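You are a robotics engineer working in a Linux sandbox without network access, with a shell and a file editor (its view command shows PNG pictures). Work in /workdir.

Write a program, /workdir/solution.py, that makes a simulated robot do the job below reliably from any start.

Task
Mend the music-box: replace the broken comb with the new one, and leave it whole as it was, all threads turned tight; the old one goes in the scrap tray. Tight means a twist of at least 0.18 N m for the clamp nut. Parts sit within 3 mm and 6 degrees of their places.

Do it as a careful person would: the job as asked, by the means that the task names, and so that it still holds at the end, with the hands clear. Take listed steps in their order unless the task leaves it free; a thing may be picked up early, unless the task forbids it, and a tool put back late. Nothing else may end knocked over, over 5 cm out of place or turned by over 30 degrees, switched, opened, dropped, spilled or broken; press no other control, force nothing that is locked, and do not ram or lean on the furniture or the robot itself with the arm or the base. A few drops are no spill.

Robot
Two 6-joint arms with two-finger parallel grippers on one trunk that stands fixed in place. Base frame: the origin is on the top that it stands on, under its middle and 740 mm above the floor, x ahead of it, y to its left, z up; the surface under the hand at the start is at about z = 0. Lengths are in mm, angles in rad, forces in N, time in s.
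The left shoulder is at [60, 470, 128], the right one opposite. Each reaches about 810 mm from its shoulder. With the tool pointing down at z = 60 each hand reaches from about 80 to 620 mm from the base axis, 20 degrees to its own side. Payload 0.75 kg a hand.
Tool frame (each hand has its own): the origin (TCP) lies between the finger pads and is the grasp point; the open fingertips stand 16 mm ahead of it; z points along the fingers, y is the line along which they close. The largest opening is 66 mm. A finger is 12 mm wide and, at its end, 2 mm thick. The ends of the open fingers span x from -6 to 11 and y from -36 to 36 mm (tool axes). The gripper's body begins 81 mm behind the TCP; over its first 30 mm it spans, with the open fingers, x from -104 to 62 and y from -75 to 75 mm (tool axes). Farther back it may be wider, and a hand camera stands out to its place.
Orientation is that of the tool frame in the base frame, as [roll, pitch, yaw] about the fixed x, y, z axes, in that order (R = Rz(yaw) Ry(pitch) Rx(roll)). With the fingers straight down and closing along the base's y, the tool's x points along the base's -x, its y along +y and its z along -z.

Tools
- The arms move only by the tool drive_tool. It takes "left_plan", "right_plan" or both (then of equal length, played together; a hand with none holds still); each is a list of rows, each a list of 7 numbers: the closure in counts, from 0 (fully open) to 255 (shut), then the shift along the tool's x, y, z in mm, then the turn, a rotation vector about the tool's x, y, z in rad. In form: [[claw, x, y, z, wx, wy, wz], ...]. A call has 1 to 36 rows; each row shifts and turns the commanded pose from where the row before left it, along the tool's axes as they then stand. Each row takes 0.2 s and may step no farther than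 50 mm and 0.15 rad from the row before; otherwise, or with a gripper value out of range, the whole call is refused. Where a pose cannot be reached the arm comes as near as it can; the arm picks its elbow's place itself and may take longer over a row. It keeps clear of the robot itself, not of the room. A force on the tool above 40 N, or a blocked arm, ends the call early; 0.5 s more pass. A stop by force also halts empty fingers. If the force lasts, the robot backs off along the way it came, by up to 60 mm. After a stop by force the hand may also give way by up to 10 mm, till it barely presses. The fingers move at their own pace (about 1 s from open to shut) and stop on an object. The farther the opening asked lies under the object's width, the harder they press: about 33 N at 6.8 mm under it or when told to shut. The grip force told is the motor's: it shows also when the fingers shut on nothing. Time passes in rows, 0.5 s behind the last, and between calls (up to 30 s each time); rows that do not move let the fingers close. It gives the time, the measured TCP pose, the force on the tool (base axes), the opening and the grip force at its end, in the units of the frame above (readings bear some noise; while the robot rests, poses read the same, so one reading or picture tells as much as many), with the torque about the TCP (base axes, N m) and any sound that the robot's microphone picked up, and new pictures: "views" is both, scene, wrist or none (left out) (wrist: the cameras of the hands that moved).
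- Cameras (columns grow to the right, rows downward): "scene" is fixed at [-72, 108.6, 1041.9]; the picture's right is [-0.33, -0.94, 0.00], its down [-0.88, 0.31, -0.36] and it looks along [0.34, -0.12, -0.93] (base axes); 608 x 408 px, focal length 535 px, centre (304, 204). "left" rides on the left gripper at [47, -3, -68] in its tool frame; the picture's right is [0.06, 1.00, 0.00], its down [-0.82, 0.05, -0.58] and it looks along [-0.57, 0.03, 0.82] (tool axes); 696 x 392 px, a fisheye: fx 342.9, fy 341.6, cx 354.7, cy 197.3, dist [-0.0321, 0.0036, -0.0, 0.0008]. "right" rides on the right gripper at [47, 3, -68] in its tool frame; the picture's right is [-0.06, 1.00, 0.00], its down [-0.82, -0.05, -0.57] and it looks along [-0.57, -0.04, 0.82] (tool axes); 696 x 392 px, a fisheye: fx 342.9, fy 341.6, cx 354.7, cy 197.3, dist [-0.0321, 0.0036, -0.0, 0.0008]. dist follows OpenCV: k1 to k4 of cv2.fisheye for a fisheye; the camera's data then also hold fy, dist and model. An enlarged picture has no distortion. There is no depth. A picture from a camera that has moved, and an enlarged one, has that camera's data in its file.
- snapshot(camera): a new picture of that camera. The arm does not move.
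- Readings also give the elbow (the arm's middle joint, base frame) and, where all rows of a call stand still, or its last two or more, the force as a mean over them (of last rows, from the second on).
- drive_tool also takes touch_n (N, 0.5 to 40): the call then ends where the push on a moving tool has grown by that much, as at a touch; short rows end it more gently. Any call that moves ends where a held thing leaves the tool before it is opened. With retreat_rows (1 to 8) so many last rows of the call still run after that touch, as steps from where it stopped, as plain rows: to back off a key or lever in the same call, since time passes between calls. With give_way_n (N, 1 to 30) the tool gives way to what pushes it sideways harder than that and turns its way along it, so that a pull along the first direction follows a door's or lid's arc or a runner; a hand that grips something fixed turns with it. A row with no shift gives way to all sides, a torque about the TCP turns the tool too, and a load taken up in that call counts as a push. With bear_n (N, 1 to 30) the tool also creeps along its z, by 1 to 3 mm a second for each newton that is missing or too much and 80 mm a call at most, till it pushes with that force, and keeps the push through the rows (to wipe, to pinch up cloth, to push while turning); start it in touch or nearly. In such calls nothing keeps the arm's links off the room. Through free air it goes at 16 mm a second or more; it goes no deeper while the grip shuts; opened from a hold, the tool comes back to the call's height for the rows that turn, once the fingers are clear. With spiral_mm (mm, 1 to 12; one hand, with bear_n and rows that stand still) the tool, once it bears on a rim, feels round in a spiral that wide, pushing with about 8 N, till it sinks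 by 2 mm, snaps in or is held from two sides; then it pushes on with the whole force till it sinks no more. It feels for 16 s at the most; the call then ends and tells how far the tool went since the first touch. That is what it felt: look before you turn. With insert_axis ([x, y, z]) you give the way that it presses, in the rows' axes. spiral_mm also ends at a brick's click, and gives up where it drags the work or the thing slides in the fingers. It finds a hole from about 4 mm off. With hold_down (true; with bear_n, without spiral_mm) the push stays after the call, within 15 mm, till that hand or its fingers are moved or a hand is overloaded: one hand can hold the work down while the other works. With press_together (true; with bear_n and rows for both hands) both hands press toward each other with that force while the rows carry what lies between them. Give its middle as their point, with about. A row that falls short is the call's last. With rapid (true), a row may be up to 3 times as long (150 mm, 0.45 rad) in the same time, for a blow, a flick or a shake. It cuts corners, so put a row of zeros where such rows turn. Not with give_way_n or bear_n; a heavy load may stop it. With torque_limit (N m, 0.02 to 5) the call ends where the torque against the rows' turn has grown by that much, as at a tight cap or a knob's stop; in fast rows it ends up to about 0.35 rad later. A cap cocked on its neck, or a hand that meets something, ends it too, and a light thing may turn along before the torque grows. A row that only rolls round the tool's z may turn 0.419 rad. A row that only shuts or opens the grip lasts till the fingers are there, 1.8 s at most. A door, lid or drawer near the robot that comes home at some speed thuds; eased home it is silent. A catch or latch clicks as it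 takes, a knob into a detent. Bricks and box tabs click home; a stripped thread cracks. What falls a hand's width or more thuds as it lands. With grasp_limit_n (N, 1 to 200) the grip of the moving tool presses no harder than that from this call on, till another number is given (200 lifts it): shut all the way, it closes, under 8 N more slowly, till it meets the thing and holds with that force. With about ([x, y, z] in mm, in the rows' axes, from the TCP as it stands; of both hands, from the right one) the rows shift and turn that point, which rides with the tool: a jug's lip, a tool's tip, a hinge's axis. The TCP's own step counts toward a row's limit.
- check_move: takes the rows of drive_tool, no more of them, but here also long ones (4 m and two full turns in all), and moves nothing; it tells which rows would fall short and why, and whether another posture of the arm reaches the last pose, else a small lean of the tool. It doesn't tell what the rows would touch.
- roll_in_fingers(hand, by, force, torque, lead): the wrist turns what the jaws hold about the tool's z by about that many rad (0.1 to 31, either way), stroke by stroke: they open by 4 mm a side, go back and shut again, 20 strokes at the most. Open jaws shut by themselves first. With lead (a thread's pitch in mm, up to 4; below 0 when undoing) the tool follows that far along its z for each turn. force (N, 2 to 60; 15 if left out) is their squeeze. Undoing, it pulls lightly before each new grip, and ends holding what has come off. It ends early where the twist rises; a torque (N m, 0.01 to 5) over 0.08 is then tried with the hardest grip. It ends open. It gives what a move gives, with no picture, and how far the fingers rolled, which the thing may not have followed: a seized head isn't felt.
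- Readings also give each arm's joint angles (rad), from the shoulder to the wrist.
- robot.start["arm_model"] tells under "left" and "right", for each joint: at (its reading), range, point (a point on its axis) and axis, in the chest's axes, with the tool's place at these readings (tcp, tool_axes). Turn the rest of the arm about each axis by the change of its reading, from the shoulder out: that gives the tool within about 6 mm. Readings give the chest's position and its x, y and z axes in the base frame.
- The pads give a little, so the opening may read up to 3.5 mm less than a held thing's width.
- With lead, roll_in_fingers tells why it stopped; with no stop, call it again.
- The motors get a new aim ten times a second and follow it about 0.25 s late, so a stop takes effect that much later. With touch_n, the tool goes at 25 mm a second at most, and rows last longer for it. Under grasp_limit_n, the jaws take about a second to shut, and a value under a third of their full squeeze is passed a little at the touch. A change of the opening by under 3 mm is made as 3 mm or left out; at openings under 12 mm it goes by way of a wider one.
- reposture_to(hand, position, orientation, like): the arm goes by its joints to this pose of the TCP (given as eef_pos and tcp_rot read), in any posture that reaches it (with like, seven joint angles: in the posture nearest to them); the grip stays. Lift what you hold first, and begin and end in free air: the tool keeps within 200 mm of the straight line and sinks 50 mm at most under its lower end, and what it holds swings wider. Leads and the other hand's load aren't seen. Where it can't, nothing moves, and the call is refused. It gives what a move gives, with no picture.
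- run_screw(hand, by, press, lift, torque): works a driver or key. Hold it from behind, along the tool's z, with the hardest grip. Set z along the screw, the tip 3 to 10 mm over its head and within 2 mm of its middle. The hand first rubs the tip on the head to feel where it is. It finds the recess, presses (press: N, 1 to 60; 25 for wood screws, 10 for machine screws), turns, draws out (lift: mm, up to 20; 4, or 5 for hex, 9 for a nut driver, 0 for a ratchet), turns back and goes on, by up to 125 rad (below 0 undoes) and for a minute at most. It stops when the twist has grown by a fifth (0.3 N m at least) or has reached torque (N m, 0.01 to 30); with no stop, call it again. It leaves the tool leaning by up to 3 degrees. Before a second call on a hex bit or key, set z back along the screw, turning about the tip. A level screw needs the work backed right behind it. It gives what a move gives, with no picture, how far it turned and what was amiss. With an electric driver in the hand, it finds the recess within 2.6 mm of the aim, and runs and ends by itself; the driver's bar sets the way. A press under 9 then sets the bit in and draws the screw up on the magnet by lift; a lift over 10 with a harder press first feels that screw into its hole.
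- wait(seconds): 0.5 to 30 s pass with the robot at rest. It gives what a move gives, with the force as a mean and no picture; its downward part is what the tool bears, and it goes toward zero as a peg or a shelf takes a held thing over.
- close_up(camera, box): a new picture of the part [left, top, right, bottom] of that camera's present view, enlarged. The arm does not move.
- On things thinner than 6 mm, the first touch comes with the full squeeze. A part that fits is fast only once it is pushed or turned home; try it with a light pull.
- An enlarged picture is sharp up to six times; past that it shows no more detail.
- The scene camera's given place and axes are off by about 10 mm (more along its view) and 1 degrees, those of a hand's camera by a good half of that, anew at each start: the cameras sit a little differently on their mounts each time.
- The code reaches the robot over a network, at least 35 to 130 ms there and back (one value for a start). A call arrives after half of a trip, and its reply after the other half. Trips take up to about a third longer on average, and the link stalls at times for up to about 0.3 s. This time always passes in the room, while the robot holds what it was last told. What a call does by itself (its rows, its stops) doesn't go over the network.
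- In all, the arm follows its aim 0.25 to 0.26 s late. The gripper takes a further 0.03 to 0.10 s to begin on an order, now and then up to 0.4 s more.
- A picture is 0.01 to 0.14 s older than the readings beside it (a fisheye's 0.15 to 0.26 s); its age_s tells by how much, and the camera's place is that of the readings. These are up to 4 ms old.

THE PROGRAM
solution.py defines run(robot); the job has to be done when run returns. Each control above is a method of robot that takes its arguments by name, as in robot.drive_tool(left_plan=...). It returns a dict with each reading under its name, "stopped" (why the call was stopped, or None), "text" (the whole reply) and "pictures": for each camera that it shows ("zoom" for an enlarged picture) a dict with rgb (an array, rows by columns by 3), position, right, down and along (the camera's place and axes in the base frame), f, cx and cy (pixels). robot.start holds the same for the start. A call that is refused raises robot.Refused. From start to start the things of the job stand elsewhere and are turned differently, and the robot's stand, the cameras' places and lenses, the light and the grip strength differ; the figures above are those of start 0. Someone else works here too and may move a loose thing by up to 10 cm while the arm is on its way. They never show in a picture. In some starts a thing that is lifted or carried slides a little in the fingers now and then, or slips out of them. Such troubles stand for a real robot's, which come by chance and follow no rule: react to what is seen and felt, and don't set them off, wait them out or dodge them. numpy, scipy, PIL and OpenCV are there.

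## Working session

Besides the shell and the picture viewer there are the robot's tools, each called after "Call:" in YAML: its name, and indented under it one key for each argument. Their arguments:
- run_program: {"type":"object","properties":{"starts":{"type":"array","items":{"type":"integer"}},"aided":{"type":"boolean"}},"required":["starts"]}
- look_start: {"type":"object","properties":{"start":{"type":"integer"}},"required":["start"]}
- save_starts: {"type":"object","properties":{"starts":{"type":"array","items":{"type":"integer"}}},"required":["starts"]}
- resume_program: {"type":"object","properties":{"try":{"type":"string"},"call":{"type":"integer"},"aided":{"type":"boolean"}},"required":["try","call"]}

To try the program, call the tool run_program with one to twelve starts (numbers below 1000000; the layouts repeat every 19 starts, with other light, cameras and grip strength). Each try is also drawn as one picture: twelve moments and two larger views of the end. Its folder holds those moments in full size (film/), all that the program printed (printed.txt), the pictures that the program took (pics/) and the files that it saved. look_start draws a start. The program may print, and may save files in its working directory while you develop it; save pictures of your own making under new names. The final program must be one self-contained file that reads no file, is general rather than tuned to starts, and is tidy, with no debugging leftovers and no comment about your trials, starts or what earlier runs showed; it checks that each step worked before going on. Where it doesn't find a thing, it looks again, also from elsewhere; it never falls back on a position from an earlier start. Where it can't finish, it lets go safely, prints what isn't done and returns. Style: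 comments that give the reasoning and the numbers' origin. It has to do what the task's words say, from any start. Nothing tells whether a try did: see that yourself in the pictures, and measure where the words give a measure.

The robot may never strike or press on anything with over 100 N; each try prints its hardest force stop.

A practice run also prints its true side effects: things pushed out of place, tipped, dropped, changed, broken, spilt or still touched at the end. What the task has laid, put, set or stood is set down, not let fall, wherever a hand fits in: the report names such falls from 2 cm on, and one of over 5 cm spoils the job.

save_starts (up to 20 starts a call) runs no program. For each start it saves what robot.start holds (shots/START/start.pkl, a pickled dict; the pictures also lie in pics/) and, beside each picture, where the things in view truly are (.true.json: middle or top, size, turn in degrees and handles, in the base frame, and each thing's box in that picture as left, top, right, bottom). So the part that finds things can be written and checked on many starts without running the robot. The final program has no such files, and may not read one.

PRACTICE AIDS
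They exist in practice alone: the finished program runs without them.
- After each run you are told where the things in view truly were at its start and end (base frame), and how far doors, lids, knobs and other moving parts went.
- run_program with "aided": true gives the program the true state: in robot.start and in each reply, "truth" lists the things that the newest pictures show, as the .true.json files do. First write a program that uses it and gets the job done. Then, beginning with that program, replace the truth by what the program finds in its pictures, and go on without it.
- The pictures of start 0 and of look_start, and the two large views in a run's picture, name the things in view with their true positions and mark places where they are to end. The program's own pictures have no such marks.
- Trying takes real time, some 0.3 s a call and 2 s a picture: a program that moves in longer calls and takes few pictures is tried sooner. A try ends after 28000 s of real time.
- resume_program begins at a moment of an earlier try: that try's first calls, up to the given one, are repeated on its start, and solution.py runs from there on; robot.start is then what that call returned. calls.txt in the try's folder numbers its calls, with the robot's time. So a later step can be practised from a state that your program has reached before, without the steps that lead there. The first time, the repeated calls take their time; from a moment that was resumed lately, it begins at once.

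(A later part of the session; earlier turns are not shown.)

```bash
cd /workdir && sed -n 166,292p src/60_handling.py
```

```text
                self.settle(part, *found[1:])
                part.seen_by, part.lost_by = hand, None
                return
        raise Trouble(f'the {part.name} is nowhere to be seen')

    def fallen(self, hand, part, point, reach, step, but=()):
        """The likeliest way in which a part lies near a point, by a new picture: its score, posture and place, or None."""
        view = self.look(hand)
        near = [thing for thing in (self.box, self.tray) if np.linalg.norm(thing.place[:2, 3] - point[:2]) < 260]
        any(self.see_standing(hand, thing, view) for thing in near)
        for other in self.things:
            if other is not part and other.known and type(other) is type(part):
                view = view.without(other.place, other.blocks)
        found = []
        for posture in part.postures:
            part.lie(posture)
            # The bar stays on its edge only on the table, and plumb.
            plumb = posture and isinstance(part, Bar)
            doubt = [10, 10, 2, 0.01, 0.01, 0.1] if plumb else [10, 10, 8] + [0.2 if isinstance(part, Comb) else 0.1] * 3
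            for height in (2, 25, 45, 62) if self.box in near and not plumb else (2,):
                fits = self.sweep(view, part, np.r_[point[:2], height], reach, part.headings(), step, doubt)
                if posture == 1 and isinstance(part, Nut):
                    # Seen edge on, a nut's two sides are easily mixed up.
                    fits += [fit([(view, self.model(part))], f.place @ flat(0, 0, math.pi), doubt, WIDE) for f in fits[:2]]
                # Of two fits that are as good, the one that leans less is the likelier.
                found += [(f.score - 0.2 * tilt_of(f.place), posture, f.place) for f in fits if self.may_be(view, part, f)
                          and self.can_lie(part, f.place) and all(apart(f.place, other) > 15 for other in but)]
        found.sort(key=lambda f: -f[0])
        self.note(hand, 'fallen', part, found)
        return found[0] if found else None

    def lies_free(self, part, place):
        return not self.floor_under(apply(place, underside(part, 5)), part, 4).any()

    def can_lie(self, part, place):
        """Whether a part at this place is neither in the air nor within something, and has something to lean on if it leans."""
        points = apply(place, underside(part, 5))
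        over = points[:, 2] - self.floor_under(points, part, 1)
        return over.min() < 15 and np.median(over) > -15 and tilt_of(place) < (0.25 if self.lies_free(part, place) else 0.9)

    def settle(self, part, posture, place):
        """Works out what a part that was seen at this place lies on."""
        part.lie(posture)
        place = facing_as_before(part, place)
        floors = self.floor_under(apply(place, underside(part, 5)), part, 1)
        height = floors[floors < place[2, 3] + 6].max(initial=0)
        # A tilt shows the less well, the narrower the part is.
        unseen = np.maximum(0.07, 1.7 / underside(part)[:, :2].max(0))
        level = np.linalg.norm(place[2, :2] / unseen) < 1 and abs(place[2, 3] - height) < 6
        if level and not height or self.lies_free(part, place):
            part.give(None, laid_flat(place, 0))
        else:
            holder = min((self.box, self.tray), key=lambda thing: apart(thing.place, place) - 50 * (thing is self.box))
            part.give(holder, inverse(holder.place) @ (laid_flat(place, height) if level else place))

    def line_up(self, hand, thing, aim, miss, rounds=6):
        """Brings the hand to the pose aim(), looking at the thing after each move, till miss() is under 1 or the rounds are up."""
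        for _ in range(12):
            self.find(hand, thing)
            target = aim()
            if hand.strain(target, 0) > 1.01:
                raise Trouble(f"the {thing.name} is out of the {hand.side} hand's reach")
            off = as_twist(inverse(target) @ hand.tool)
            if np.linalg.norm(off[:2]) > 20 or abs(off[2]) > 50 or abs(off[5]) > 0.2:
                self.travel(hand, shift(z=30) @ target)
                continue
            rounds -= 1
            # The demands ease as the rounds go by.
            if miss(off) < 1 + 0.1 * (5 - rounds) or rounds < 0:
                return
            # Each approach scatters anew, so a small error is only made up in part.
            hand.approach(target, 1.0 if np.linalg.norm(off[:3]) > 3 else 0.7)
        raise Trouble(f'the {hand.side} hand does not get to the {thing.name}')

    def reach_for(self, hand, part, grip):
        """Puts the open fingers round a part."""
        part.width = part.width_at(grip)
        hand.open_to(part.width + 11)
        first_look = part.tool_at(grip)
        if part.on_studs and not isinstance(part, Nut):
            # Seen along its length the box only tells where it is by its end, so the first look is from out there.
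            first_look = first_look @ shift(120 - abs(grip[0, 3]))
        if apart(first_look, hand.tool) > 40 or part.holder is None:
            height = OVERVIEW if part.holder else 100 if isinstance(part, Nut) else 150
            self.travel(hand, shift(z=height - first_look[2, 3]) @ first_look)
        # A comb's ledge is come at from outside.
        outside = shift(6 if isinstance(part, Comb) else 0)
        askew = 0.3 if not part.swing else 0.06 if isinstance(part, Nut) else 0.015
        self.line_up(hand, part, lambda: shift(z=15) @ part.tool_at(grip) @ outside,
                     lambda off: np.abs(off / [1.5, 1.0, 4, 0.02, 0.02, askew]).max())
        if isinstance(part, Comb):
            self.nestle(hand, part, grip)
            return
        for gain in (1.0, 0.6):
            high = (hand.tool - part.tool_at(grip))[2, 3]
            if high > 1.2 and hand.nudge(z=-gain * high, step=3, touch_n=10.0):
                hand.nudge(z=2)
                break
        for _ in range(2 * (isinstance(part, Nut) and not part.posture and not part.on_studs)):
            # The pads end 3 mm behind the TCP. A nut that is held near there tips in them, and then misses its thread.
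            if not -1.8 < (inverse(part.tool_at(grip)) @ hand.tool)[0, 3] < 0.9:
                hand.creep(part.tool_at(grip) @ shift(-0.3), 0.7, step=2)
        self.note(hand, 'down', part, as_twist(inverse(part.tool_at(grip)) @ hand.tool))

    def nestle(self, hand, comb, grip):
        """Slides a finger's flank up to the teeth's plate.

        The tips stay off the table: touching, they would jam. Coming in too high, the flank would ride up on the plate.
        """
        stopped = hand.creep(comb.place @ grip @ shift(5, 0, -1.5), step=3)
        for attempt in range(8):
            if stopped:
                raise Trouble(f'the fingers have met something beside the {comb.name}')
            if not self.see(hand, comb):
                raise Trouble(f'the {comb.name} does not show between the fingers')
            off = as_twist(inverse(comb.place @ grip) @ hand.tool)
            self.note(hand, 'nestle', comb, off)
            if attempt and off[0] < 0.7 and abs(off[1]) < 2.2 and (-1.3 if off[0] > -0.4 else -0.7) < off[2] < 1.1 or attempt == 7:
                return
            # Small corrections would overshoot, if the joints were led through the whole of their drag.
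            stopped = hand.creep(comb.place @ grip @ shift(-0.5 if off[0] < 0 else -1.2, off[1] / 2, 0.2), 0.7 if attempt else 1.0, step=2)

    def shut_on(self, hand, part, grip):
        """Grips a part, and measures how it sits in the fingers."""
        hand.open_to(0)
        gap = hand.gap
        # On a comb's ledge the jaws read within 0.7 mm, unless a finger has jammed.
```

```bash
cd /workdir && cat src/70_job.py
```

```text
# ---------------------------------------------------------------- the job

# The thread's pitch, and how far a nut travels on it.
PITCH, THREAD = 1.0, 6.0
# A stroke of the wrist runs from this roll to its opposite.
STROKE = 2.3
# The 0.18 N m asked for and a little more. The stop leaves out the wrist's friction and comes late, which adds 0.1 N m.
# The pads slip at 0.3 to 0.4 N m, and they then walk off the nut, so they must not be asked for more.
TIGHT = 0.21
ATTEMPTS = 12


class Job(Handling):

    def get_ready(self):
        """Finds everything before anything is taken apart."""
        for hand in self.hands:
            self.rest(hand)
        for hand in self.hands:
            if not hand.calibrated:
                hand.calibrate()
        for thing in (self.box, self.tray, self.new):
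            if not thing.known:
                self.locate(thing)

    def way_to_nut(self, nut):
        ways = self.ways(nut, [nut.place, self.box.place @ nut.rest])
        if not ways:
            raise Trouble(f"the {nut.name} is out of the hands' reach")
        return ways[0]

    def regrip(self, hand, nut, roll):
        """Takes a new grip on a nut at that roll of the wrist."""
        hand.open_to(nut.width + 12)
        hand.roll(roll - hand.roll_for(hand.read))
        off = (nut.place @ nut.grips[0] - hand.tool)[:3, 3]
        self.note(hand, 'regrip', nut, off)
        # Each stroke centres the hand on the nut, so only a drift in height has to be made up.
        if abs(off[2]) > 2:
            hand.nudge(z=0.55 * off[2])
        hand.open_to(0)
        if abs(hand.gap - nut.width) > 2.5:
            raise Trouble(f'the jaws shut to {hand.gap:.1f} mm on the {nut.name}')

    def stroke(self, hand, nut, roll, **options):
        """Turns a nut till the wrist is at that roll. Tells how far it went and whether the torque stopped it."""
        start = hand.roll_for(hand.read)
        stopped = hand.roll(roll - start, rise=PITCH * (roll - start) / math.tau, **options)
        turned = hand.roll_for(hand.read) - start
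        nut.local = shift(z=PITCH * turned / math.tau) @ nut.local
        self.note(hand, 'stroke', nut, np.r_[turned, nut.raised, hand.gap])
        if hand.gap < nut.width - 4 or stopped and 'torque' not in stopped:
            raise Trouble(f'the fingers have come off the {nut.name}')
        return abs(turned), bool(stopped)

    def comes_off(self, hand):
        """Pulls at a nut, with too little force to move the box. Friction alone reads as up to 9 N while the arm rises."""
        start, told = hand.read[2, 3], hand.aim[2, 3]
        while hand.reading('force')[2] > -13 and hand.aim[2, 3] - told < 22:
            hand.nudge(z=2.5, step=1.25)
            self.note(hand, 'pull', self.box, np.r_[hand.read[2, 3] - start])
            if hand.read[2, 3] - start > 3.5:
                return True
        hand.nudge(z=hand.read[2, 3] - hand.aim[2, 3], step=3)
        return False

    def unscrew(self, hand, nut):
        """Turns a nut off its stud, and ends holding it."""
        hand.relax()
        for _ in range(15):
            self.regrip(hand, nut, -STROKE)
            if nut.raised < THREAD - 1:
                self.stroke(hand, nut, STROKE)
                continue
            # A nut that is pressed down sticks at the end of its thread.
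            hand.nudge(z=3)
            self.stroke(hand, nut, STROKE, torque_limit=TIGHT)
            if nut.raised < THREAD + 0.3:
                hand.nudge(z=-3)
            elif self.comes_off(hand):
                nut.give(hand, inverse(nut.grips[0]))
                nut.as_gripped = nut.local
                self.lift(hand, 10)
                return
        raise Trouble(f'the {nut.name} does not come off')

    def take_off(self, nut):
        if not nut.on_studs:
            # One that has fallen on the box or into the tray must not stay in the way.
            if nut.holder and np.linalg.norm((nut.place - self.box.place @ nut.rest)[:3, 3]) > 15:
                self.lay_aside(nut, [self.box.place @ nut.seat])
            return
        hand, grip = self.way_to_nut(nut)
        self.reach_for(hand, nut, grip)
        self.unscrew(hand, nut)

        def over_rest(height):
            return shift(z=height) @ self.box.place @ nut.rest @ inverse(nut.local)
        self.travel(hand, over_rest(50))
        self.line_up(hand, self.box, lambda: over_rest(12), lambda off: np.abs(off / [3, 3, 5, 0.03, 0.03, 0.3]).max())
        self.set_down(hand, self.box.place @ nut.rest, self.box)
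        self.find(hand, nut)

    def take_off_bar(self):
        if self.bar.holder is self.box:
            self.lay_aside(self.bar, [self.box.place @ BAR_SEAT])

    def scrap(self):
        comb = self.old
        if comb.holder is not self.tray or tilt_of(comb.local) > 0.1:
            spots = [flat(0, 0, turned, TRAY_FLOOR) @ shift(0, 5) for turned in (0, math.pi)]
            hand, grip, place = self.bring(comb, [self.tray.place @ spot for spot in spots])
            # The fingers need room at the end where they hold it.
            spot = inverse(self.tray.place) @ place @ shift(-7 * np.sign(grip[0, 3]))

            def over_tray(height):
                return shift(z=height) @ self.tray.place @ spot @ inverse(comb.local)
            self.travel(hand, over_tray(95) @ shift(45))
            self.line_up(hand, self.tray, lambda: over_tray(35), lambda off: np.abs(off / [4, 4, 8, 0.04, 0.04, 0.05]).max())
            self.set_down(hand, self.tray.place @ spot, self.tray)
            self.find(hand, comb)

    def hole_miss(self, part, seat):
        """How far the worse of a held part's holes is from where it would be on that seat."""
        holes = apply(inverse(part.seat), [[end * STUD_X, STUD_Y, part.seat[2, 3]] for end in (-1, 1)])
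        if isinstance(part, Nut):
            holes = np.zeros((1, 3))
        miss = apply(inverse(self.box.place) @ part.place, holes) - apply(seat, holes)
        self.note(part.holder, 'holes', part, miss.ravel())
        return np.linalg.norm(miss[:, :2], axis=1).max()

    def hold_over_studs(self, hand, part, seat):
        def hover():
            return self.box.place @ shift(z=STUD_TOP + 5 - seat[2, 3]) @ seat @ inverse(part.local)
        self.line_up(hand, self.box, hover, lambda off: max(self.hole_miss(part, seat) / 0.7, abs(off[2]) / 2.5))

    def thread_on(self, hand, part):
        """Lowers the held comb or bar over the studs onto its seat.

        The holes leave half a millimetre, and the pictures can be off by one more. What sight leaves over is found by feel.
        """
        height = part.seat[2, 3]

        def gets_down():
            if height + 3.5 < self.foot(hand) < STUD_TOP - 4:
                # It is on the studs, and only rubs.
                self.lower(hand, height - 4, height + 8)
            # To be this low beside the studs, it would have to be 14 mm off. With the load in the way, the box's
            # height can be seen 6 mm wrong.
            self.see(hand, self.box)
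            return self.hole_miss(part, part.seat) < 7 and part.place[2, 3] < height + 8

        for _ in range(3):
            self.hold_over_studs(hand, part, part.seat)
            self.lower(hand, height - 4, STUD_TOP + 1.5)
            if gets_down():
                return
            hand.feel_down()
            if gets_down():
                return
            self.lift(hand, STUD_TOP + 8 - self.foot(hand))
        raise Trouble(f'the {part.name} does not go onto the studs')

    def mount(self, part):
        if not part.seated:
            hand, grip, seat = self.bring(part, [self.box.place @ part.seat])
            self.travel(hand, shift(z=96 - seat[2, 3]) @ seat @ inverse(part.local) @ shift(120 - abs(grip[0, 3])))
            self.thread_on(hand, part)
            part.give(self.box, part.seat)
            self.let_go(hand, part)
            self.find(hand, part)
        if not part.seated:
            raise Trouble(f'the {part.name} is not right down on its seat')

    def start_thread(self, hand, nut):
        """Sets the held nut on its stud and gives it a first turn. The jaws stay shut till a pull shows that it has caught.

        The stud's tip finds the hole from 2 mm off. A miss is most likely along the camera's view, the box's y.
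        """
        for aside in ((0, 0), (0, 1.2), (0, -1.2), (0, 0), (1.2, 0), (-1.2, 0)):
            self.hold_over_studs(hand, nut, shift(*aside) @ nut.seat)
            self.lower(hand, nut.seat[2, 3] + THREAD - 4, STUD_TOP + 1.5)
            # A nut that stands on the stud's tip is 2 mm higher than one that has gone on. Pressing would cock it.
            self.see(hand, self.box)
            self.note(hand, 'touch', nut, (inverse(self.box.place @ nut.seat) @ nut.place)[:3, 3])
            if nut.place[2, 3] > nut.seat[2, 3] + THREAD + 1.7:
                hand.nudge(z=8)
                continue
            hand.nudge(z=-2)
            angle = max(-1.5, 0.1 - ROLL_LIMIT - hand.roll_for(hand.read))
            hand.roll(angle, step=0.2, torque_limit=TIGHT)
            self.check_hold(hand)
            if not self.comes_off(hand):
                nut.give(self.box, shift(z=THREAD + PITCH * angle / math.tau) @ nut.seat)
                return
            hand.nudge(z=6)
            hand.roll(-angle)
        raise Trouble(f'the {nut.name} does not catch on its thread')

    def screw_down(self, hand, nut):
        """Turns a nut in till the torque stops the hand."""
        for _ in range(12):
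            self.regrip(hand, nut, STROKE)
            # A stop comes a quarter of a second late, so the last turn is made slowly.
            if self.stroke(hand, nut, -STROKE, step=0.15 if nut.raised < 1.6 else 0.35, torque_limit=TIGHT)[1]:
                return
        raise Trouble(f'the {nut.name} does not get tight')

    def screw_on(self, nut):
        if nut.on_studs:
            hand, grip = self.way_to_nut(nut)
        else:
            self.stand_up(nut)
            hand, grip, seat = self.bring(nut, [self.box.place @ nut.seat])
            self.travel(hand, shift(z=28) @ seat @ inverse(nut.local))
            self.start_thread(hand, nut)
            self.screw_down(hand, nut)
            self.let_go(hand, nut)
        # It is tight if it is seen on its seat, and a new, well centred grip meets the torque at once.
        for _ in range(4):
            self.travel(hand, shift(z=25) @ nut.place @ grip)
            self.reach_for(hand, nut, grip)
            seated = nut.seated
            hand.open_to(0)
            turned, stopped = self.stroke(hand, nut, hand.roll_for(hand.read) - 0.7, step=0.06, torque_limit=TIGHT)
            if not stopped:
                self.screw_down(hand, nut)
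            self.let_go(hand, nut)
            if stopped and seated:
                return
        raise Trouble(f'the {nut.name} does not go down to the bar')

    def steps(self):
        return [('find the box, the tray and the new comb', self.get_ready),
                *[(f'take off the {nut.name}', functools.partial(self.take_off, nut)) for nut in self.nuts],
                ('take off the clamp bar', self.take_off_bar),
                ('put the broken comb in the scrap tray', self.scrap),
                ('fit the new comb', functools.partial(self.mount, self.new)),
                ('put back the clamp bar', functools.partial(self.mount, self.bar)),
                *[(f'tighten the {nut.name}', functools.partial(self.screw_on, nut)) for nut in self.nuts[::-1]]]

    def persist(self, step, recover):
        """Each step starts from what is known of the things, so after a mishap it can be tried anew. Tells whether it got done."""
        for attempt in range(ATTEMPTS):
            try:
                if attempt:
                    recover()
                step()
                return True
            except Exception as trouble:
                # A refused call, or sums that fail on an odd picture, are mishaps like any other.
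                print(f'Trouble: {trouble}.')
        return False

    def withdraw(self):
        """Leaves the hands empty and clear of the work."""
        self.free_hands()
        for hand in self.hands:
            self.rest(hand)


def run(robot):
    job = Job(robot)
    to_do = job.steps()
    while to_do and job.persist(to_do[0][1], job.recover):
        to_do.pop(0)
    job.persist(job.withdraw, job.free_hands)
    print('Not done: ' + '; '.join(name for name, _ in to_do) + '.' if to_do else 'The music-box is mended.')
```

```bash
cd /workdir && cat src/40_hand.py
```

```text
# ---------------------------------------------------------------- the arms

OPENING = 66.0
ROLL_LIMIT, BEND_LIMIT = 3.05, 2.17
SHOULDER_HEIGHT = 113.0
# The readings list seven joints, of which the third is a blank.
JOINTS = [0, 1, 3, 4, 5, 6]
# The joints stick within 5 to 14 mrad of their aim, the last one has play besides. Those that stand still while the
# hand goes down are shaken loose before a fine move, by these shares of a swing that dies away.
SHAKE = np.array([0.8, 0, 0, 1, 0, 1.7])
# How far each joint trails its aim while it moves (rad), from stepping it to and fro.
DRAG = np.array([0.0022, 0.012, 0.008, 0.0035, 0.005, 0.0015])
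# A wall may stand this close beside a shoulder.
ELBOW_ROOM = 105.0


class Hand:
    """An arm with its gripper and camera. It takes and gives true poses, and allows for the readings' error."""

    def __init__(self, robot, side, readings):
        self.robot, self.side, self.readings = robot, side, readings
        self.sign = 1 if side == 'left' else -1
        arm = readings['arm_model'][side]
        chest = pose(np.transpose(readings['chest axes']), readings['chest position'])
        self.joint_zero = np.array(arm['at'])[JOINTS]
        self.joint_points = apply(chest, arm['point'])[JOINTS]
        self.joint_axes = unit(np.array(arm['axis']) @ chest[:3, :3].T)[JOINTS]
        self.shoulder = self.joint_points[0, :2]
        # The camera's place on the gripper as the robot's description gives it; calibrate() refines it.
        s = self.sign
        axes = np.column_stack([[0.06 * s, 0.9982, 0], [-0.817, 0.049 * s, -0.5745], [-0.5735, 0.035 * s, 0.8185]])
        self.mount = pose(Rotation.from_matrix(axes).as_matrix(), [47, -2.8 * s, -68.1])
        self.error_turn, self.error_shift = np.eye(3), np.zeros(3)
        self.claw = 255 * (1 - self.gap / OPENING)
        self.anchored_at, self.calibrated = None, False
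        # Where the arm has been told to be, and how far each joint trails that.
        self.aim, self.lag = self.read, np.zeros(6)

    def reading(self, name):
        return np.array(self.readings[f'{self.side}_{name}'])

    @property
    def gap(self):
        return float(self.reading('finger_gap'))

    @property
    def read(self):
        return pose(Rotation.from_euler('xyz', self.reading('tcp_rot')).as_matrix(), self.reading('eef_pos'))

    def bearing(self, point):
        away = np.asarray(point)[:2] - self.shoulder
        return math.atan2(away[1], away[0])

    def distance(self, point):
        return np.linalg.norm(np.asarray(point)[:2] - self.shoulder)

    def error_at(self, point):
        """The readings' error sits mostly in the wrist, so it swings round the shoulder with the arm."""
        swing = turn([0, 0, self.bearing(point)])
        return swing @ self.error_turn @ swing.T, swing @ self.error_shift

    @property
    def tool(self):
        read = self.read
        rot, pos = self.error_at(read[:3, 3])
        return pose(rot @ read[:3, :3], read[:3, 3] + pos)

    place = tool

    def as_read(self, target):
        point = target[:3, 3]
        for _ in range(3):
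            rot, pos = self.error_at(point)
            point = target[:3, 3] - pos
        return pose(rot.T @ target[:3, :3], point)

    def anchor(self, seen, known):
        """Learns the readings' error from a thing that shows at one pose and is known to be at another."""
        true, read = known @ inverse(seen) @ self.tool, self.read
        swing = turn([0, 0, self.bearing(read[:3, 3])])
        self.error_turn = swing.T @ true[:3, :3] @ read[:3, :3].T @ swing
        self.error_shift = swing.T @ (true[:3, 3] - read[:3, 3])
        self.anchored_at = read

    def doubt(self):
        """How far the tool may be from where it is thought to be (mm, rad): this grows with the way since the last anchor."""
        if self.anchored_at is None:
            return 12.0, 0.06
        way = as_twist(inverse(self.anchored_at) @ self.read)
        way = np.linalg.norm(way[:3]) + 60 * np.linalg.norm(way[3:])
        return min(0.8 + 0.04 * way, 8.0), min(0.008 + 0.00015 * way, 0.035)

    def roll_for(self, target):
        """The last joint's angle at a downward pose: 0 with the camera on the shoulder's side."""
        return wrap(heading_of(target) - self.bearing(target[:3, 3]) - math.pi)

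    def limits(self, read, spare=1.0):
        """How near a pose is to the arm's limits (1 is at them, less a share of the usual room to spare), each with the way off it.

        The wrist lies 185 mm behind the TCP, and both links are 303 mm long and 85 mm thick. The elbow's room comes last.
        """
        wrist, body = apply(read, [[0, 0, -185], [-25, 0, -100]])
        out, distance, height = unit(wrist[:2] - self.shoulder), self.distance(wrist), wrist[2] - SHOULDER_HEIGHT
        span, slope = math.hypot(distance, height), math.atan2(height, distance)
        fold = math.acos(min(span / 606, 1))
        bend = math.acos(np.clip(np.r_[out * math.cos(slope - fold), math.sin(slope - fold)] @ read[:3, 2], -1, 1))
        # By check_move the gripper meets the arm's foot 125 mm from the shoulder, or 175 mm when it stands across, and
        # the trunk, a post on the base axis, when the middle of its body is 100 mm from there.
        nearest = 127 + 13 * spare + min(70 * abs(math.sin(self.roll_for(read))), 50)
        # A nearly straight arm reads its joints' friction as 20 N and more.
        return [(span / (602 - 14 * spare), -out), (bend / (BEND_LIMIT - 0.1 * spare), -out), (nearest / distance, out),
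                ((100 + 3 * spare) / np.hypot(*body[:2]), unit(body[:2])),
                ((85 - 303 * math.cos(slope + fold)) * abs(out[1]) / ELBOW_ROOM, out)]

    def within_reach(self, target):
        """The nearest pose that the arm reaches. Above the work it also keeps its elbow in."""
        read = self.as_read(target)
        for _ in range(100):
            share, way = max(self.limits(read)[:None if target[2, 3] > 110 else -1], key=lambda limit: limit[0])
            if share <= 1:
                break
            read, target = shift(*3 * way) @ read, shift(*3 * way) @ target
        return target

    def strain(self, target, spare=1.0):
        """Under 1 if the arm can work at a pose and somewhat over it; the less, the easier. With no spare it can just get there."""
        read = self.as_read(target)
        *shares, elbow = (share for share, _ in self.limits(shift(z=15 + 25 * spare) @ read, spare))
        return max(*shares, min(elbow, 0.98), abs(self.roll_for(read)) / (ROLL_LIMIT - 0.03 - 0.22 * spare))

    def jacobian(self):
        """How the tool shifts and turns (base axes) with each joint."""
        link, columns = np.eye(4), []
        changes = self.reading('joint angles')[JOINTS] - self.joint_zero
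        for point, axis, change in zip(self.joint_points, self.joint_axes, changes):
            along = link[:3, :3] @ axis
            columns.append(np.r_[np.cross(along, self.read[:3, 3] - apply(link, point)), along])
            link = link @ shift(*point) @ pose(turn(axis * change)) @ shift(*-point)
        return np.transpose(columns)

    def call(self, control, **arguments):
        reply = getattr(self.robot, control)(**arguments)
        self.readings.update(reply)
        if reply.get('stopped') or 'bear_n' in arguments:
            # These set the aim back to where the arm is.
            self.aim, self.lag = self.read, np.zeros(6)
        return reply

    def play(self, rows, **options):
        for row in rows:
            self.aim = self.aim @ twist(row[1:])
        return self.call('drive_tool', **{f'{self.side}_plan': rows}, **options)['stopped']

    def rows(self, poses, step, turn_step):
        """Rows of drive_tool that lead from the present reading through these poses, also given as read."""
        rows, here = [], self.read
        for there in poses:
            whole = inverse(here) @ there
            rotation = turn_vector(whole)
            n = max(1, math.ceil(max(np.linalg.norm(whole[:3, 3]) / step, np.linalg.norm(rotation) / turn_step)))
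            rows += [[round(self.claw), *map(float, turn(-rotation * k / n) @ whole[:3, 3] / n), *map(float, rotation / n)]
                     for k in range(n)]
            here = there
        return rows

    def drive(self, poses, step=30.0, turn_step=0.12, **options):
        """Goes through poses given as read. Returns why it was stopped, or None."""
        start, rows = self.read, self.rows(poses, step, turn_step)
        for first in range(0, len(rows), 36):
            stopped = self.play(rows[first:first + 36], **options)
            if stopped:
                return stopped
        for here, there in zip([start] + poses, poses):
            self.lag = np.clip(self.lag + self.joint_change(here, there), -DRAG, DRAG)
        return None

    def glide(self, poses, *steps):
        """A move through free air. Where it ends, the joints trail their aim by their drag alone."""
        stopped = self.drive(poses, *steps)
        self.aim = self.with_joints(self.read, self.lag)
        return stopped

    def relax(self):
        """Takes back what the arm was told and has not done. It then neither pushes nor creeps on."""
        self.drive([self.read @ inverse(self.aim) @ self.read])
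        self.lag = np.zeros(6)

    def joint_change(self, here, there):
        return np.linalg.solve(self.jacobian(), np.r_[there[:3, 3] - here[:3, 3], turn_vector(there[:3, :3] @ here[:3, :3].T)])

    def with_joints(self, place, change):
        motion = self.jacobian() @ change
        return pose(turn(motion[3:]) @ place[:3, :3], place[:3, 3] + motion[:3])

    def creep(self, target, share=1.0, **options):
        """A short straight move. Joints that turn back are first led through their drag, or the hand would stray by 4 mm."""
        start, end = self.read, self.as_read(target)
        change = self.joint_change(start, end)
        lead = np.where(np.abs(change) > 0.0015, share * (DRAG * np.sign(change) - self.lag), 0)
        return self.drive([self.with_joints(start, lead), self.with_joints(end, lead)], **options)

    def nudge(self, x=0.0, y=0.0, z=0.0, **options):
        return self.drive([shift(x, y, z) @ self.read], **options)

    def way_to(self, target):
        """Poses along a long straight move. The hand rolls the way that keeps its last joint in range."""
        start = self.tool
        roll = self.roll_for(self.as_read(target)) - self.roll_for(self.read)

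        def heading_at(k):
            return roll * k + wrap(self.bearing((1 - k) * start[:3, 3] + k * target[:3, 3]) - self.bearing(start[:3, 3]))
        lean = turn_vector(turn([0, 0, -heading_at(1)]) @ target[:3, :3] @ start[:3, :3].T)
        n = max(1, math.ceil(max(abs(heading_at(1)) / 0.11, apart(target, start) / 20)))
        return [pose(turn([0, 0, heading_at(k)]) @ turn(lean * k) @ start[:3, :3], (1 - k) * start[:3, 3] + k * target[:3, 3])
                for k in np.arange(n + 1) / n]

    def approach(self, target, gain=1.0):
        """A fine move in free air, good to about half a millimetre: comes down on the target from 16 mm above."""
        end = self.read @ twist(gain * as_twist(inverse(self.read) @ self.as_read(target)))
        heights = (16, 16, 13, 10, 7.5, 5.5, 4, 2.5, 1.5, 0.5)
        swings = np.geomspace(0.026, 0.007, len(heights)) * (-1) ** np.arange(len(heights))
        path = [shift(z=z) @ self.with_joints(end, a * SHAKE) for z, a in zip(heights, swings)]
        return self.glide(path + [end])

    def roll(self, angle, rise=0.0, step=0.4, **options):
        """Turns about the fingers' axis, anticlockwise as seen from above."""
        n = max(1, math.ceil(abs(angle) / step))
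        return self.play([[round(self.claw), 0, 0, -rise / n, 0, 0, -angle / n]] * n, **options)

    def feel_down(self):
        """Bears lightly on what is under the load and feels round in a spiral till it sinks."""
        self.play([[round(self.claw), 0, 0, 0, 0, 0, 0]] * 2, bear_n=4, spiral_mm=3)

    def open_to(self, gap, **options):
        self.claw = 255 * (1 - gap / OPENING)
        self.drive([self.read], **options)

    def look(self):
        """A new picture from the hand's camera. Pictures come 0.2 s late, so the arm settles first."""
        self.call('wait', seconds=0.5)
        return View(self.call('snapshot', camera=self.side)['pictures'][self.side], self.tool @ self.mount)

    def without_fingers(self, view):
        view = view.copy()
        for sign in (-1, 1):
            a, b, c, d, e = view.seen(self.tool, finger_corners(self.gap, sign))
            # From their roots the fingers run on to the picture's side and bottom.
            far = view.picture['cx'] + sign * 400
            view.cover(np.array([a, b, c, d, e, 3 * e - 2 * d, [far, 500], [far, a[1] - 8], a + [sign * 40, -8]]), 3)
        return view

    def calibrate(self):
        """Finds where the camera sits from the outline of the fingers at two openings."""
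        sightings = []
        for gap in (24.0, 50.0):
            self.open_to(gap)
            view, edges = View(self.look().picture, np.eye(4)), finger_edges(self.gap).moved(inverse(self.mount))
            sightings.append((view, lambda eye, edges=edges: edges))
        # Cameras sit off by about 3 mm across their view, 7 mm along it and a third of a degree.
        starts = search(*sightings[-1], np.eye(4), lattice((12, 12, 21), (1.5, 1.5, 3)), span=5)
        best = max((fit(sightings, np.eye(4), [3, 3, 7] + [0.006] * 3, start=start) for _, start in starts), key=lambda f: f.score)
        if best.share > 0.6:
            self.mount, self.calibrated = self.mount @ inverse(best.place), True
```

```bash
cd /workdir && ls runs | tail -5 && ls runs/056* | head -20 && grep -n -i "touch" runs/056*/calls.txt | tail -20 | cut -c1-260; diff <(sed -n '/def push/,/def bring/p' dev/src_v5/60_handling.py) <(sed -n '/def push/,/def bring/p' src/60_handling.py)
```

```text
055_start50
055_start52
055_start60
055_start72
056_start11
calls.txt
cp_6.pkl
film
film.png
log.txt
meta.pkl
pics
printed.txt
solution.py
20a21,25
>     def has_room(self, part, moved):
>         """Whether a hand could freely take a part, once that has been moved this way."""
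>         return any(hand.strain(part.place @ moved @ grip, 0.5) < 1 and self.room(part, moved @ grip) > 4
>                    for hand in self.hands for grip in part.holds())
> 
22c27
<         """Gets a long part away from what it lies tight against: the shut fingertips push at one end."""
---
>         """Slides a long part out from beside what it lies tight against, by the shortest way: the shut fingertips push at one end."""
24,32c29,37
<         y = part.grips[0][1, 3] + 6 * side
< 
<         def start(end):
<             return part.place @ end_grip(end, 71, y, TIP + 3)
< 
<         def effort(hand, end):
<             blocked = self.floor_under(apply(part.place, [[71 * end, y, 0], [-130 * end, y, 0]]), part, 8).any()
<             return blocked + max(hand.strain(start(end)), hand.strain(start(end) @ shift(-85)))
<         hand, end = min(itertools.product(self.hands, (-1, 1)), key=lambda way: effort(*way))
---
>         y = part.grips[0][1, 3] + 3 * side
>         for way, end, hand in itertools.product(range(30, 181, 30), (-1, 1), self.hands):
>             start, moved = end_grip(end, 71, y, TIP + 3), shift(-end * way)
>             lane = apply(part.place, [[end * x, y, 0] for x in range(71, -60 - way, -10)])
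>             if (np.hypot(*lane[:, :2].T).min() > 70 and not self.floor_under(lane, part, 8).any() and self.has_room(part, moved)
>                     and max(hand.strain(part.place @ tool, 0.5) for tool in (start, moved @ start)) < 1):
>                 break
>         else:
>             return
34,35c39,40
<         self.travel(hand, shift(z=130) @ start(end))
<         self.line_up(hand, part, lambda: shift(z=28) @ start(end), lambda off: np.abs(off[:3]).max() / 2.5)
---
>         self.travel(hand, shift(z=130) @ part.place @ start)
>         self.line_up(hand, part, lambda: shift(z=28) @ part.place @ start, lambda off: np.abs(off[:3]).max() / 2.5)
37,47c42,44
<         hand.creep(start(end), step=2, touch_n=10.0)
<         # Pushed off its middle line, the near end swings out by about a sixth of the way.
<         self.push(hand, part, [-85 * end, 13 * side, 0])
< 
<     def work_loose(self, part):
<         """Gets the bar or a comb to lie so that the fingers can take it."""
<         for _ in range(4):
<             if part.posture:
<                 self.tip_over(part)
<             elif part.holder is None and max((self.room(part, grip) for _, grip in self.ways_out(part)), default=5) < 4.5:
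<                 self.shove(part)
---
>         hand.creep(part.place @ start, step=2, touch_n=10.0)
>         # The first 15 mm go in coming up to the end, which then swings out a little.
>         self.push(hand, part, [-end * (way + 15), 0.06 * way * side, 0])
```

```bash
cd /workdir && cat dev/x23.py dev/x26.py dev/lg.sh dev/build.sh dev/cp.sh
```

```text
import traceback,builtins
def run(robot):
    w,X=begin(robot,Job);steps=w.steps()
    def p(*a):
        builtins.print(f'[{k}@{w.left.robot.n}]',*a);log('!!!!',*a)
        if sys.exc_info()[0] not in(None,Trouble): log(traceback.format_exc());builtins.print('   ^^^ BUG')
    globals()['print']=p
    try:
        k=X.get('k',0)
        if 'MUTATE' in globals(): MUTATE(w)
        for k,(name,step) in enumerate(steps):
            if k<X.get('k',0): continue
            if k>globals().get('LAST',9): break
            if any(t.lost_by for t in w.things): w.persist(w.recover,lambda:None)
            checkpoint(str(k),w,k=k);log('=====',k,name)
            if not w.persist(step,w.recover): print('GAVE UP');break
            tr(w.left,'comb','bar','nut','box')
        else: print('DONE')
        w.persist(w.withdraw,w.free_hands)
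    except Exception as e:
        print('CRASH',repr(e));log(traceback.format_exc())
    finally: dump()
def MUTATE(w):
    """the bar has just been lost under the lower hand"""
    h=min(w.hands,key=lambda h:abs(h.read[1,3]))
    for x in w.hands: x.aim=x.read;x.claw=255*(1-x.gap/OPENING)
    w.bar.give(None,flat(*h.tool[:2,3],heading_of(w.bar.place)));w.bar.lost_by=h
    tr(h,'bar',p=print)
#!/bin/sh
# lg.sh RUN FROM TO : compact log of steps FROM..TO
awk "/===== $2/{p=1} /===== $(($3+1))/{p=0} p" /workdir/runs/$1/log.txt | sed 's/music-box/box/; s/clamp //; s/   */ /g; s/\[ /[/g; s/ sp \[.*//; s/stops so far: [0-9]*, the hardest at [0-9]* N//; s/-0\. /0 /g; s/\. / /g' | grep -vE '^ truth|^CHECK|^ \[[0-9]+ [a-z_]+\] *$' | cut -c1-160
#!/bin/sh
# build.sh            -> real program;  build.sh dev/xN.py -> library + experiment
cd /workdir
if [ -z "$1" ]; then cat src/*.py | grep -v '^ *self\.note(' > solution.py; else cat src/*.py dev/xlib.py "$@" > solution.py; fi
python -m py_compile solution.py
#!/bin/sh
# cp.sh runs/NNN/cp_x.pkl : append the checkpoint to solution.py
python - "$1" <<'P'
import sys,base64,pickle
b=open(sys.argv[1],'rb').read();open('/workdir/solution.py','a').write('\nCP=%r\n'%base64.b64encode(b));print('resume at call',pickle.loads(b)['n'])
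P
```

```bash
cd /workdir && grep -n -i "touch" runs/056_start11/log.txt | cut -c1-240 | tail -24; echo; sed -n 1,60p dev/xlib.py | cut -c1-200
```

```text
213:   [869 drive_tool] stopped in row 3 (left hand): TOUCH; CP now lies on the row's line, as far along as the tool got
226:   [900 drive_tool] stopped in row 8 (right hand): TOUCH; CP now lies on the row's line, as far along as the tool got
236:   [921 drive_tool] stopped in row 9 (right hand): TOUCH; CP now lies on the row's line, as far along as the tool got
246:   [942 drive_tool] stopped in row 10 (right hand): TOUCH; CP now lies on the row's line, as far along as the tool got
257:   [964 drive_tool] stopped in row 4 (right hand): TOUCH; CP now lies on the row's line, as far along as the tool got
269:   [991 drive_tool] stopped in row 9 (right hand): TOUCH; CP now lies on the row's line, as far along as the tool got
279:   [1012 drive_tool] stopped in row 10 (right hand): TOUCH; CP now lies on the row's line, as far along as the tool got
290:   [1036 drive_tool] stopped in row 8 (right hand): TOUCH; CP now lies on the row's line, as far along as the tool got
302:   [1061 drive_tool] stopped in row 4 (right hand): TOUCH; CP now lies on the row's line, as far along as the tool got
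315:   [1091 drive_tool] stopped in row 7 (right hand): TOUCH; CP now lies on the row's line, as far along as the tool got
325:   [1112 drive_tool] stopped in row 9 (right hand): TOUCH; CP now lies on the row's line, as far along as the tool got
335:   [1133 drive_tool] stopped in row 9 (right hand): TOUCH; CP now lies on the row's line, as far along as the tool got
345:   [1152 drive_tool] stopped in row 4 (right hand): TOUCH; CP now lies on the row's line, as far along as the tool got
358:   [1182 drive_tool] stopped in row 8 (right hand): TOUCH; CP now lies on the row's line, as far along as the tool got
368:   [1203 drive_tool] stopped in row 9 (right hand): TOUCH; CP now lies on the row's line, as far along as the tool got
378:   [1224 drive_tool] stopped in row 8 (right hand): TOUCH; CP now lies on the row's line, as far along as the tool got
402:   [1276 drive_tool] stopped in row 9 (right hand): TOUCH; CP now lies on the row's line, as far along as the tool got
412:   [1297 drive_tool] stopped in row 9 (right hand): TOUCH; CP now lies on the row's line, as far along as the tool got
422:   [1318 drive_tool] stopped in row 9 (right hand): TOUCH; CP now lies on the row's line, as far along as the tool got
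438:   [1352 drive_tool] stopped in row 4 (right hand): TOUCH; CP now lies on the row's line, as far along as the tool got
450:   [1379 drive_tool] stopped in row 10 (right hand): TOUCH; CP now lies on the row's line, as far along as the tool got
460:   [1400 drive_tool] stopped in row 8 (right hand): TOUCH; CP now lies on the row's line, as far along as the tool got
471:   [1424 drive_tool] stopped in row 7 (right hand): TOUCH; CP now lies on the row's line, as far along as the tool got
482:   [1446 drive_tool] stopped in row 4 (right hand): TOUCH; CP now lies on the row's line, as far along as the tool got


import pickle,sys
np.set_printoptions(precision=2,suppress=True,linewidth=220)
def things(r):
    d={}
    for t in r.get('truth',[]): d.setdefault(t['name'],[]).append(t)
    return d
def true_place(T,name,k=0):
    t=T[name][k];return flat(t['centre'][0],t['centre'][1],math.radians(t['yaw']),t['foot_top_z'][0])
def six(m): return np.r_[m[:3,3],turn_vector(m)*57.3]
def diff(a,b): return np.r_[a[:3,3]-b[:3,3],turn_vector(a[:3,:3]@b[:3,:3].T)*57.3]
LOG=open('log.txt','w')
def log(*a): LOG.write(' '.join(map(str,a))+'\n');LOG.flush()
def say(h,tag,p=log):
    p(f"{tag} t={h.readings['time']} tool={h.tool[:3,3]} F={h.reading('force')} T={h.reading('wrist_torque')} gap={h.gap} gf={h.reading('grasp_force')} stop={h.readings['stopped']}")
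META=[]
def dump(): pickle.dump(META,open('meta.pkl','wb'))
def state(w):
    who=lambda x: None if x is None else x.side if isinstance(x,Hand) else 'box' if isinstance(x,Box) else 'tray'
    return [(who(t.holder),t.local,who(t.seen_by),getattr(t,'as_gripped',None),getattr(t,'posture',0),who(t.lost_by)) for t in w.things]
def restore(w,st):
    W={None:None,'tray':w.tray,'box':w.box,'left':w.left,'right':w.right}
    for t,(h,l,s,g,*e) in zip(w.things,st):
        t.holder=W[h];t.local=l;t.seen_by=W[s];t.as_gripped=g
        if e and isinstance(t,Part): t.lie(e[0])
class Counted:
    def __init__(s,robot,n=0): s.r=robot;s.n=n;s.start=robot.start;s.Refused=robot.Refused
    def __getattr__(s,k):
        f=getattr(s.r,k)
        def g(**a):
            s.n+=1;r=f(**a)
            extra=[l for l in r['text'].split('\n') if l and not l.startswith(('stops so far','left_','right_','time','chest','left joints','right joints','Picture','picture'))]
            if k not in('snapshot','close_up') and extra: log('   [%d %s]'%(s.n,k),' | '.join(extra).replace('the commanded pose','CP').replace('the force on the tool changed by as much as was asked',
            return r
        return g
def checkpoint(name,w,**extra):
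    r=w.left.robot
    d=dict(n=r.n,st={k:v for k,v in w.left.readings.items() if k!='pictures'},hands=[{k:v for k,v in vars(h).items() if k not in('robot','readings')} for h in w.hands],things=state(w),extra=extra)
    pickle.dump(d,open(f'cp_{name}.pkl','wb'));log('CHECKPOINT',name,r.n)
def begin(robot,cls):
    if 'CP' in globals():
        import base64;d=pickle.loads(base64.b64decode(CP));robot=Counted(robot,d['n']);st=d['st'];st.update(robot.start);robot.start=st
        w=cls(robot);restore(w,d['things'])
        for h,v in zip(w.hands,d["hands"]):vars(h).update(v)
        return w,d['extra']
    return cls(Counted(robot)),{}
def tr(h,*names,p=log):
    p('   truth',[(t['name'],t['centre'],t['yaw'],t['tilt']) for t in h.readings.get('truth',[]) if any(n in t['name'] for n in names) and 'centre' in t])
_hlook=Hand.look
def _l(h):
    v=_hlook(h);META.append(dict(n=h.robot.n,side=h.side,pic=v.picture,camera=v.camera,clear=np.packbits(h.without_fingers(v).clear),tool=h.tool,read=h.read,mount=h.mount,gap=h.gap,truth=h.readings.ge
Hand.look=_l

def _note(w,h,tag,t,f):
    if tag=='fallen':
        META[-1]['things']=state(w);META[-1]['fallen']=(w.things.index(t),f[:8]);META[-1]['box']=w.box.place
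        log(f'  #{len(META)-1} fallen {h.side[0]} {t.name}',*[f'| {s:.2f} p{k} {p[:3,3].round(0)} h{heading_of(p)*57.3:.0f} t{tilt_of(p)*57.3:.0f}' for s,k,p in f[:3]]);tr(h,t.name.split()[-1]);return
    if not isinstance(f,Fit):
        log(f'  {tag} {t.name}',f if tag!='nestle' and tag!='down' else f*[1,1,1,57,57,57],'F',h.reading('force'),'T',h.reading('wrist_torque'),'z',round(h.tool[2,3],1));return
    META[-1]['things']=state(w);META[-1]['fits'].append((w.things.index(t),f.place,f.score))
```

```bash
cd /workdir && sed -n 214,262p runs/056_start11/log.txt | cut -c1-220; sed -n '896,902p' runs/056_start11/calls.txt | cut -c1-400; python - <<'P'
from PIL import Image
import glob
print(sorted(glob.glob('/workdir/runs/056_start11/film/*'))[:14])
P
```

```text
  down clamp bar [  1.37   0.03 -23.2   -0.2    0.36  -0.11] F [-1.4  2.9 -0.8] T [-0.24  0.02 -0.01] z 41.2
!!!! Trouble: the jaws shut to 0.0 mm on the clamp bar.
  #102 t=1381 see l music-box 0.71 n=252 d [-3.2 14.2 -1.3  0.3 -0.5  0.6] tcp [-12.6 -69.8 189.7] sp [0.41 0.55 0.53]
  #102 fallen l clamp bar | 0.91 p0 [ 265. -105.    1.] h136 t1 | 0.89 p0 [ 265. -105.    1.] h-44 t0 | 0.86 p0 [ 264. -103.    5.] h-44 t3
   truth [('clamp bar', [271.0, -98.0, 4.0], -44.0, 0)]
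  #103 t=1386 see l music-box 0.65 n=151 d [ 0.1  0.3  0.2 -0.4 -0.1 -0.6] tcp [ 17.6 -83.7 128.6] sp [0.27 0.36 0.49]
  #103 fallen l clamp bar | 0.90 p0 [ 266. -106.   -2.] h-44 t2 | 0.90 p0 [ 266. -106.   -2.] h136 t2 | 0.90 p0 [ 266. -106.   -1.] h136 t3
   truth [('clamp bar', [271.0, -98.0, 4.0], -44.0, 0)]
  #104 t=1399 see r clamp bar 0.88 n=117 d [  5.2 -15.   -3.1   0.    0.    0.1] tcp [-65.7 -19.  144.4] sp [0.46 0.16 0.93]
  #105 t=1402 see r clamp bar 0.91 n=120 d [ 2.4 -0.3  0.1 -0.1 -0.1 -0.7] tcp [-68.   -1.4  78.3] sp [0.19 1.08 0.77]
  #106 t=1406 see r clamp bar 0.89 n=118 d [ 0.8 -0.3  0.5  0.1 -0.1 -0.6] tcp [-68.1  -3.4  46.4] sp [0.19 0.45 0.51]
  #107 t=1410 see r clamp bar 0.90 n=119 d [ 0.2 -0.2 -0.1  0.   0.1  0.1] tcp [-71.1  -2.6  48.3] sp [0.19 0.33 0.48]
   [900 drive_tool] stopped in row 8 (right hand): TOUCH; CP now lies on the row's line, as far along as the tool got
  #108 t=1423 see r music-box 0.60 n=127 d [  1.2 -13.1  -6.6  -0.1  -1.3   1.1] tcp [ 32.5 -89.8 194.7] sp [0.7  1.43 1.57]
  #108 fallen r clamp bar | 0.90 p0 [276. -98.  -7.] h135 t2 | 0.90 p0 [276. -98.  -7.] h-45 t2 | 0.90 p0 [276. -98.  -6.] h-45 t2
   truth [('clamp bar', [271.0, -98.0, 4.0], -44.0, 0)]
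  #109 t=1429 see r music-box 0.63 n=116 d [ 3.3  0.3  5.7 -0.8  0.8 -1.4] tcp [ 47.2 -95.5 129. ] sp [0.26 0.82 0.71]
  #109 fallen r clamp bar | 0.90 p0 [272. -95.  -3.] h-44 t3 | 0.90 p0 [272. -95.  -3.] h136 t3 | 0.89 p0 [272. -95.  -2.] h-44 t3
   truth [('clamp bar', [271.0, -98.0, 4.0], -44.0, 0)]
  #110 t=1436 see r clamp bar 0.90 n=119 d [ 1.7 -0.9 -0.1 -0.2  0.4  0.6] tcp [-69.3  -4.9 144.6] sp [0.76 1.75 1.22]
  #111 t=1438 see r clamp bar 0.91 n=120 d [ 2.8 -1.3  0.3  0.1  0.1 -1. ] tcp [-68.6  -1.7  83.9] sp [0.22 1.12 0.86]
  #112 t=1442 see r clamp bar 0.90 n=119 d [ 0.9 -1.2  0.2  0.1 -0.1 -0.6] tcp [-70.   -3.5  46.8] sp [0.21 0.49 0.54]
   [921 drive_tool] stopped in row 9 (right hand): TOUCH; CP now lies on the row's line, as far along as the tool got
  #113 t=1456 see r music-box 0.58 n=135 d [-1.1 -4.3  5.4  1.5  1.2  1.6] tcp [ 37.5 -93.9 208.3] sp [1.1  1.66 2.09]
  #113 fallen r clamp bar | 0.91 p0 [273. -92.   2.] h136 t1 | 0.91 p0 [273. -92.   2.] h-44 t1 | 0.91 p0 [273. -92.   1.] h-44 t1
   truth [('clamp bar', [272.0, -100.0, 4.0], -44.0, 0)]
  #114 t=1462 see r music-box 0.54 n=104 d [-3.7 -0.5 -0.6 -0.2 -1.4 -1.5] tcp [ 35.4 -97.  123.5] sp [0.36 0.84 0.86]
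  #114 fallen r clamp bar | 0.90 p0 [274. -93.   3.] h137 t1 | 0.90 p0 [274. -93.   3.] h137 t2 | 0.90 p0 [274. -93.   3.] h-43 t2
   truth [('clamp bar', [272.0, -100.0, 4.0], -44.0, 0)]
  #115 t=1468 see r clamp bar 0.88 n=117 d [ 1.2 -0.4 -3.8 -0.   0.7  0.7] tcp [-67.2  -4.8 141.5] sp [0.76 1.63 1.15]
  #116 t=1471 see r clamp bar 0.91 n=120 d [ 1.9 -0.1 -0.9 -0.1 -0.5 -1. ] tcp [-72.5   0.   80.1] sp [0.2  1.07 0.82]
  #117 t=1475 see r clamp bar 0.89 n=118 d [ 1.1  0.5  0.4  0.   0.1 -0.5] tcp [-69.2  -2.5  47.3] sp [0.19 0.48 0.51]
   [942 drive_tool] stopped in row 10 (right hand): TOUCH; CP now lies on the row's line, as far along as the tool got
  #118 t=1488 see r music-box 0.63 n=145 d [2.7 1.2 4.4 0.2 0.8 1.6] tcp [ 38.1 -92.4 209.9] sp [1.17 1.57 1.89]
  #118 fallen r clamp bar | 0.90 p0 [275. -95.   1.] h136 t2 | 0.90 p0 [275. -95.   0.] h-44 t2 | 0.90 p0 [275. -95.   2.] h136 t3
   truth [('clamp bar', [273.0, -101.0, 4.0], -43.0, 0)]
  #119 t=1494 see r music-box 0.55 n=104 d [-0.9 -1.2 -0.  -0.2 -0.6 -1.6] tcp [  40.8 -100.   120.7] sp [0.33 0.8  0.79]
  #119 fallen r clamp bar | 0.90 p0 [275. -94.   3.] h-42 t2 | 0.89 p0 [275. -94.   3.] h138 t2 | 0.89 p0 [275. -94.   3.] h-42 t2
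   truth [('clamp bar', [273.0, -101.0, 4.0], -43.0, 0)]
  #120 t=1500 see r clamp bar 0.86 n=114 d [ 1.4  0.2 -2.7  0.   0.7  0.3] tcp [-47.3  -1.  142.7] sp [0.87 1.38 0.97]
  #121 t=1503 see r clamp bar 0.89 n=118 d [ 1.3 -0.6 -1.2  0.  -0.7 -0.9] tcp [-47.3   2.3  65.5] sp [0.17 0.95 0.56]
  #122 t=1507 see r clamp bar 0.88 n=117 d [ 0.5  0.2  0.1  0.1 -0.2 -0.4] tcp [-48.6   1.6  37.8] sp [0.13 0.35 0.41]
  #123 t=1511 see r clamp bar 0.88 n=116 d [-0.   0.1 -0.3  0.  -0.   0. ] tcp [-46.7  -0.9  35.2] sp [0.12 0.23 0.34]
   [964 drive_tool] stopped in row 4 (right hand): TOUCH; CP now lies on the row's line, as far along as the tool got
  down clamp bar [ -2.12  -3.68 -16.89   0.97  -0.44   0.27] F [-0.4 -0.6 -2.8] T [ 0.27 -0.2   0.07] z 34.9
!!!! Trouble: the jaws shut to 0.0 mm on the clamp bar.
  #124 t=1525 see r music-box 0.61 n=139 d [1.6 0.1 5.3 0.2 1.2 1.6] tcp [ 37.9 -96.6 204.6] sp [0.98 1.55 1.77]
  #124 fallen r clamp bar | 0.89 p0 [274. -94.   2.] h136 t2 | 0.89 p0 [274. -94.   2.] h-44 t2 | 0.89 p0 [274. -94.   1.] h-44 t2
   truth [('clamp bar', [273.0, -101.0, 4.0], -43.0, 0)]
896 1336.4 s drive_tool
897 1337.5 s wait
898 1337.6 s snapshot
899 1342.3 s drive_tool
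900 1343.4 s wait
901 1343.4 s snapshot
902 1347.0 s drive_tool
['/workdir/runs/056_start11/film/00_685s.png', '/workdir/runs/056_start11/film/01_763s.png', '/workdir/runs/056_start11/film/02_847s.png', '/workdir/runs/056_start11/film/03_939s.png', '/workdir/runs/056_start11/film/04_1043s.png', '/workdir/runs/056_start11/film/05_1157s.png', '/workdir/runs/056_start11/film/06_1351s.png', '/workdir/runs/056_start11/film/07_1498s.png', '/workdir/runs/056_start11/film/08_1665s.png', '/workdir/runs/056_start11/film/09_1846s.png', '/workdir/runs/056_start11/film/10_2047s.png', '/workdir/runs/056_start11/film/11_2219s.png']
```

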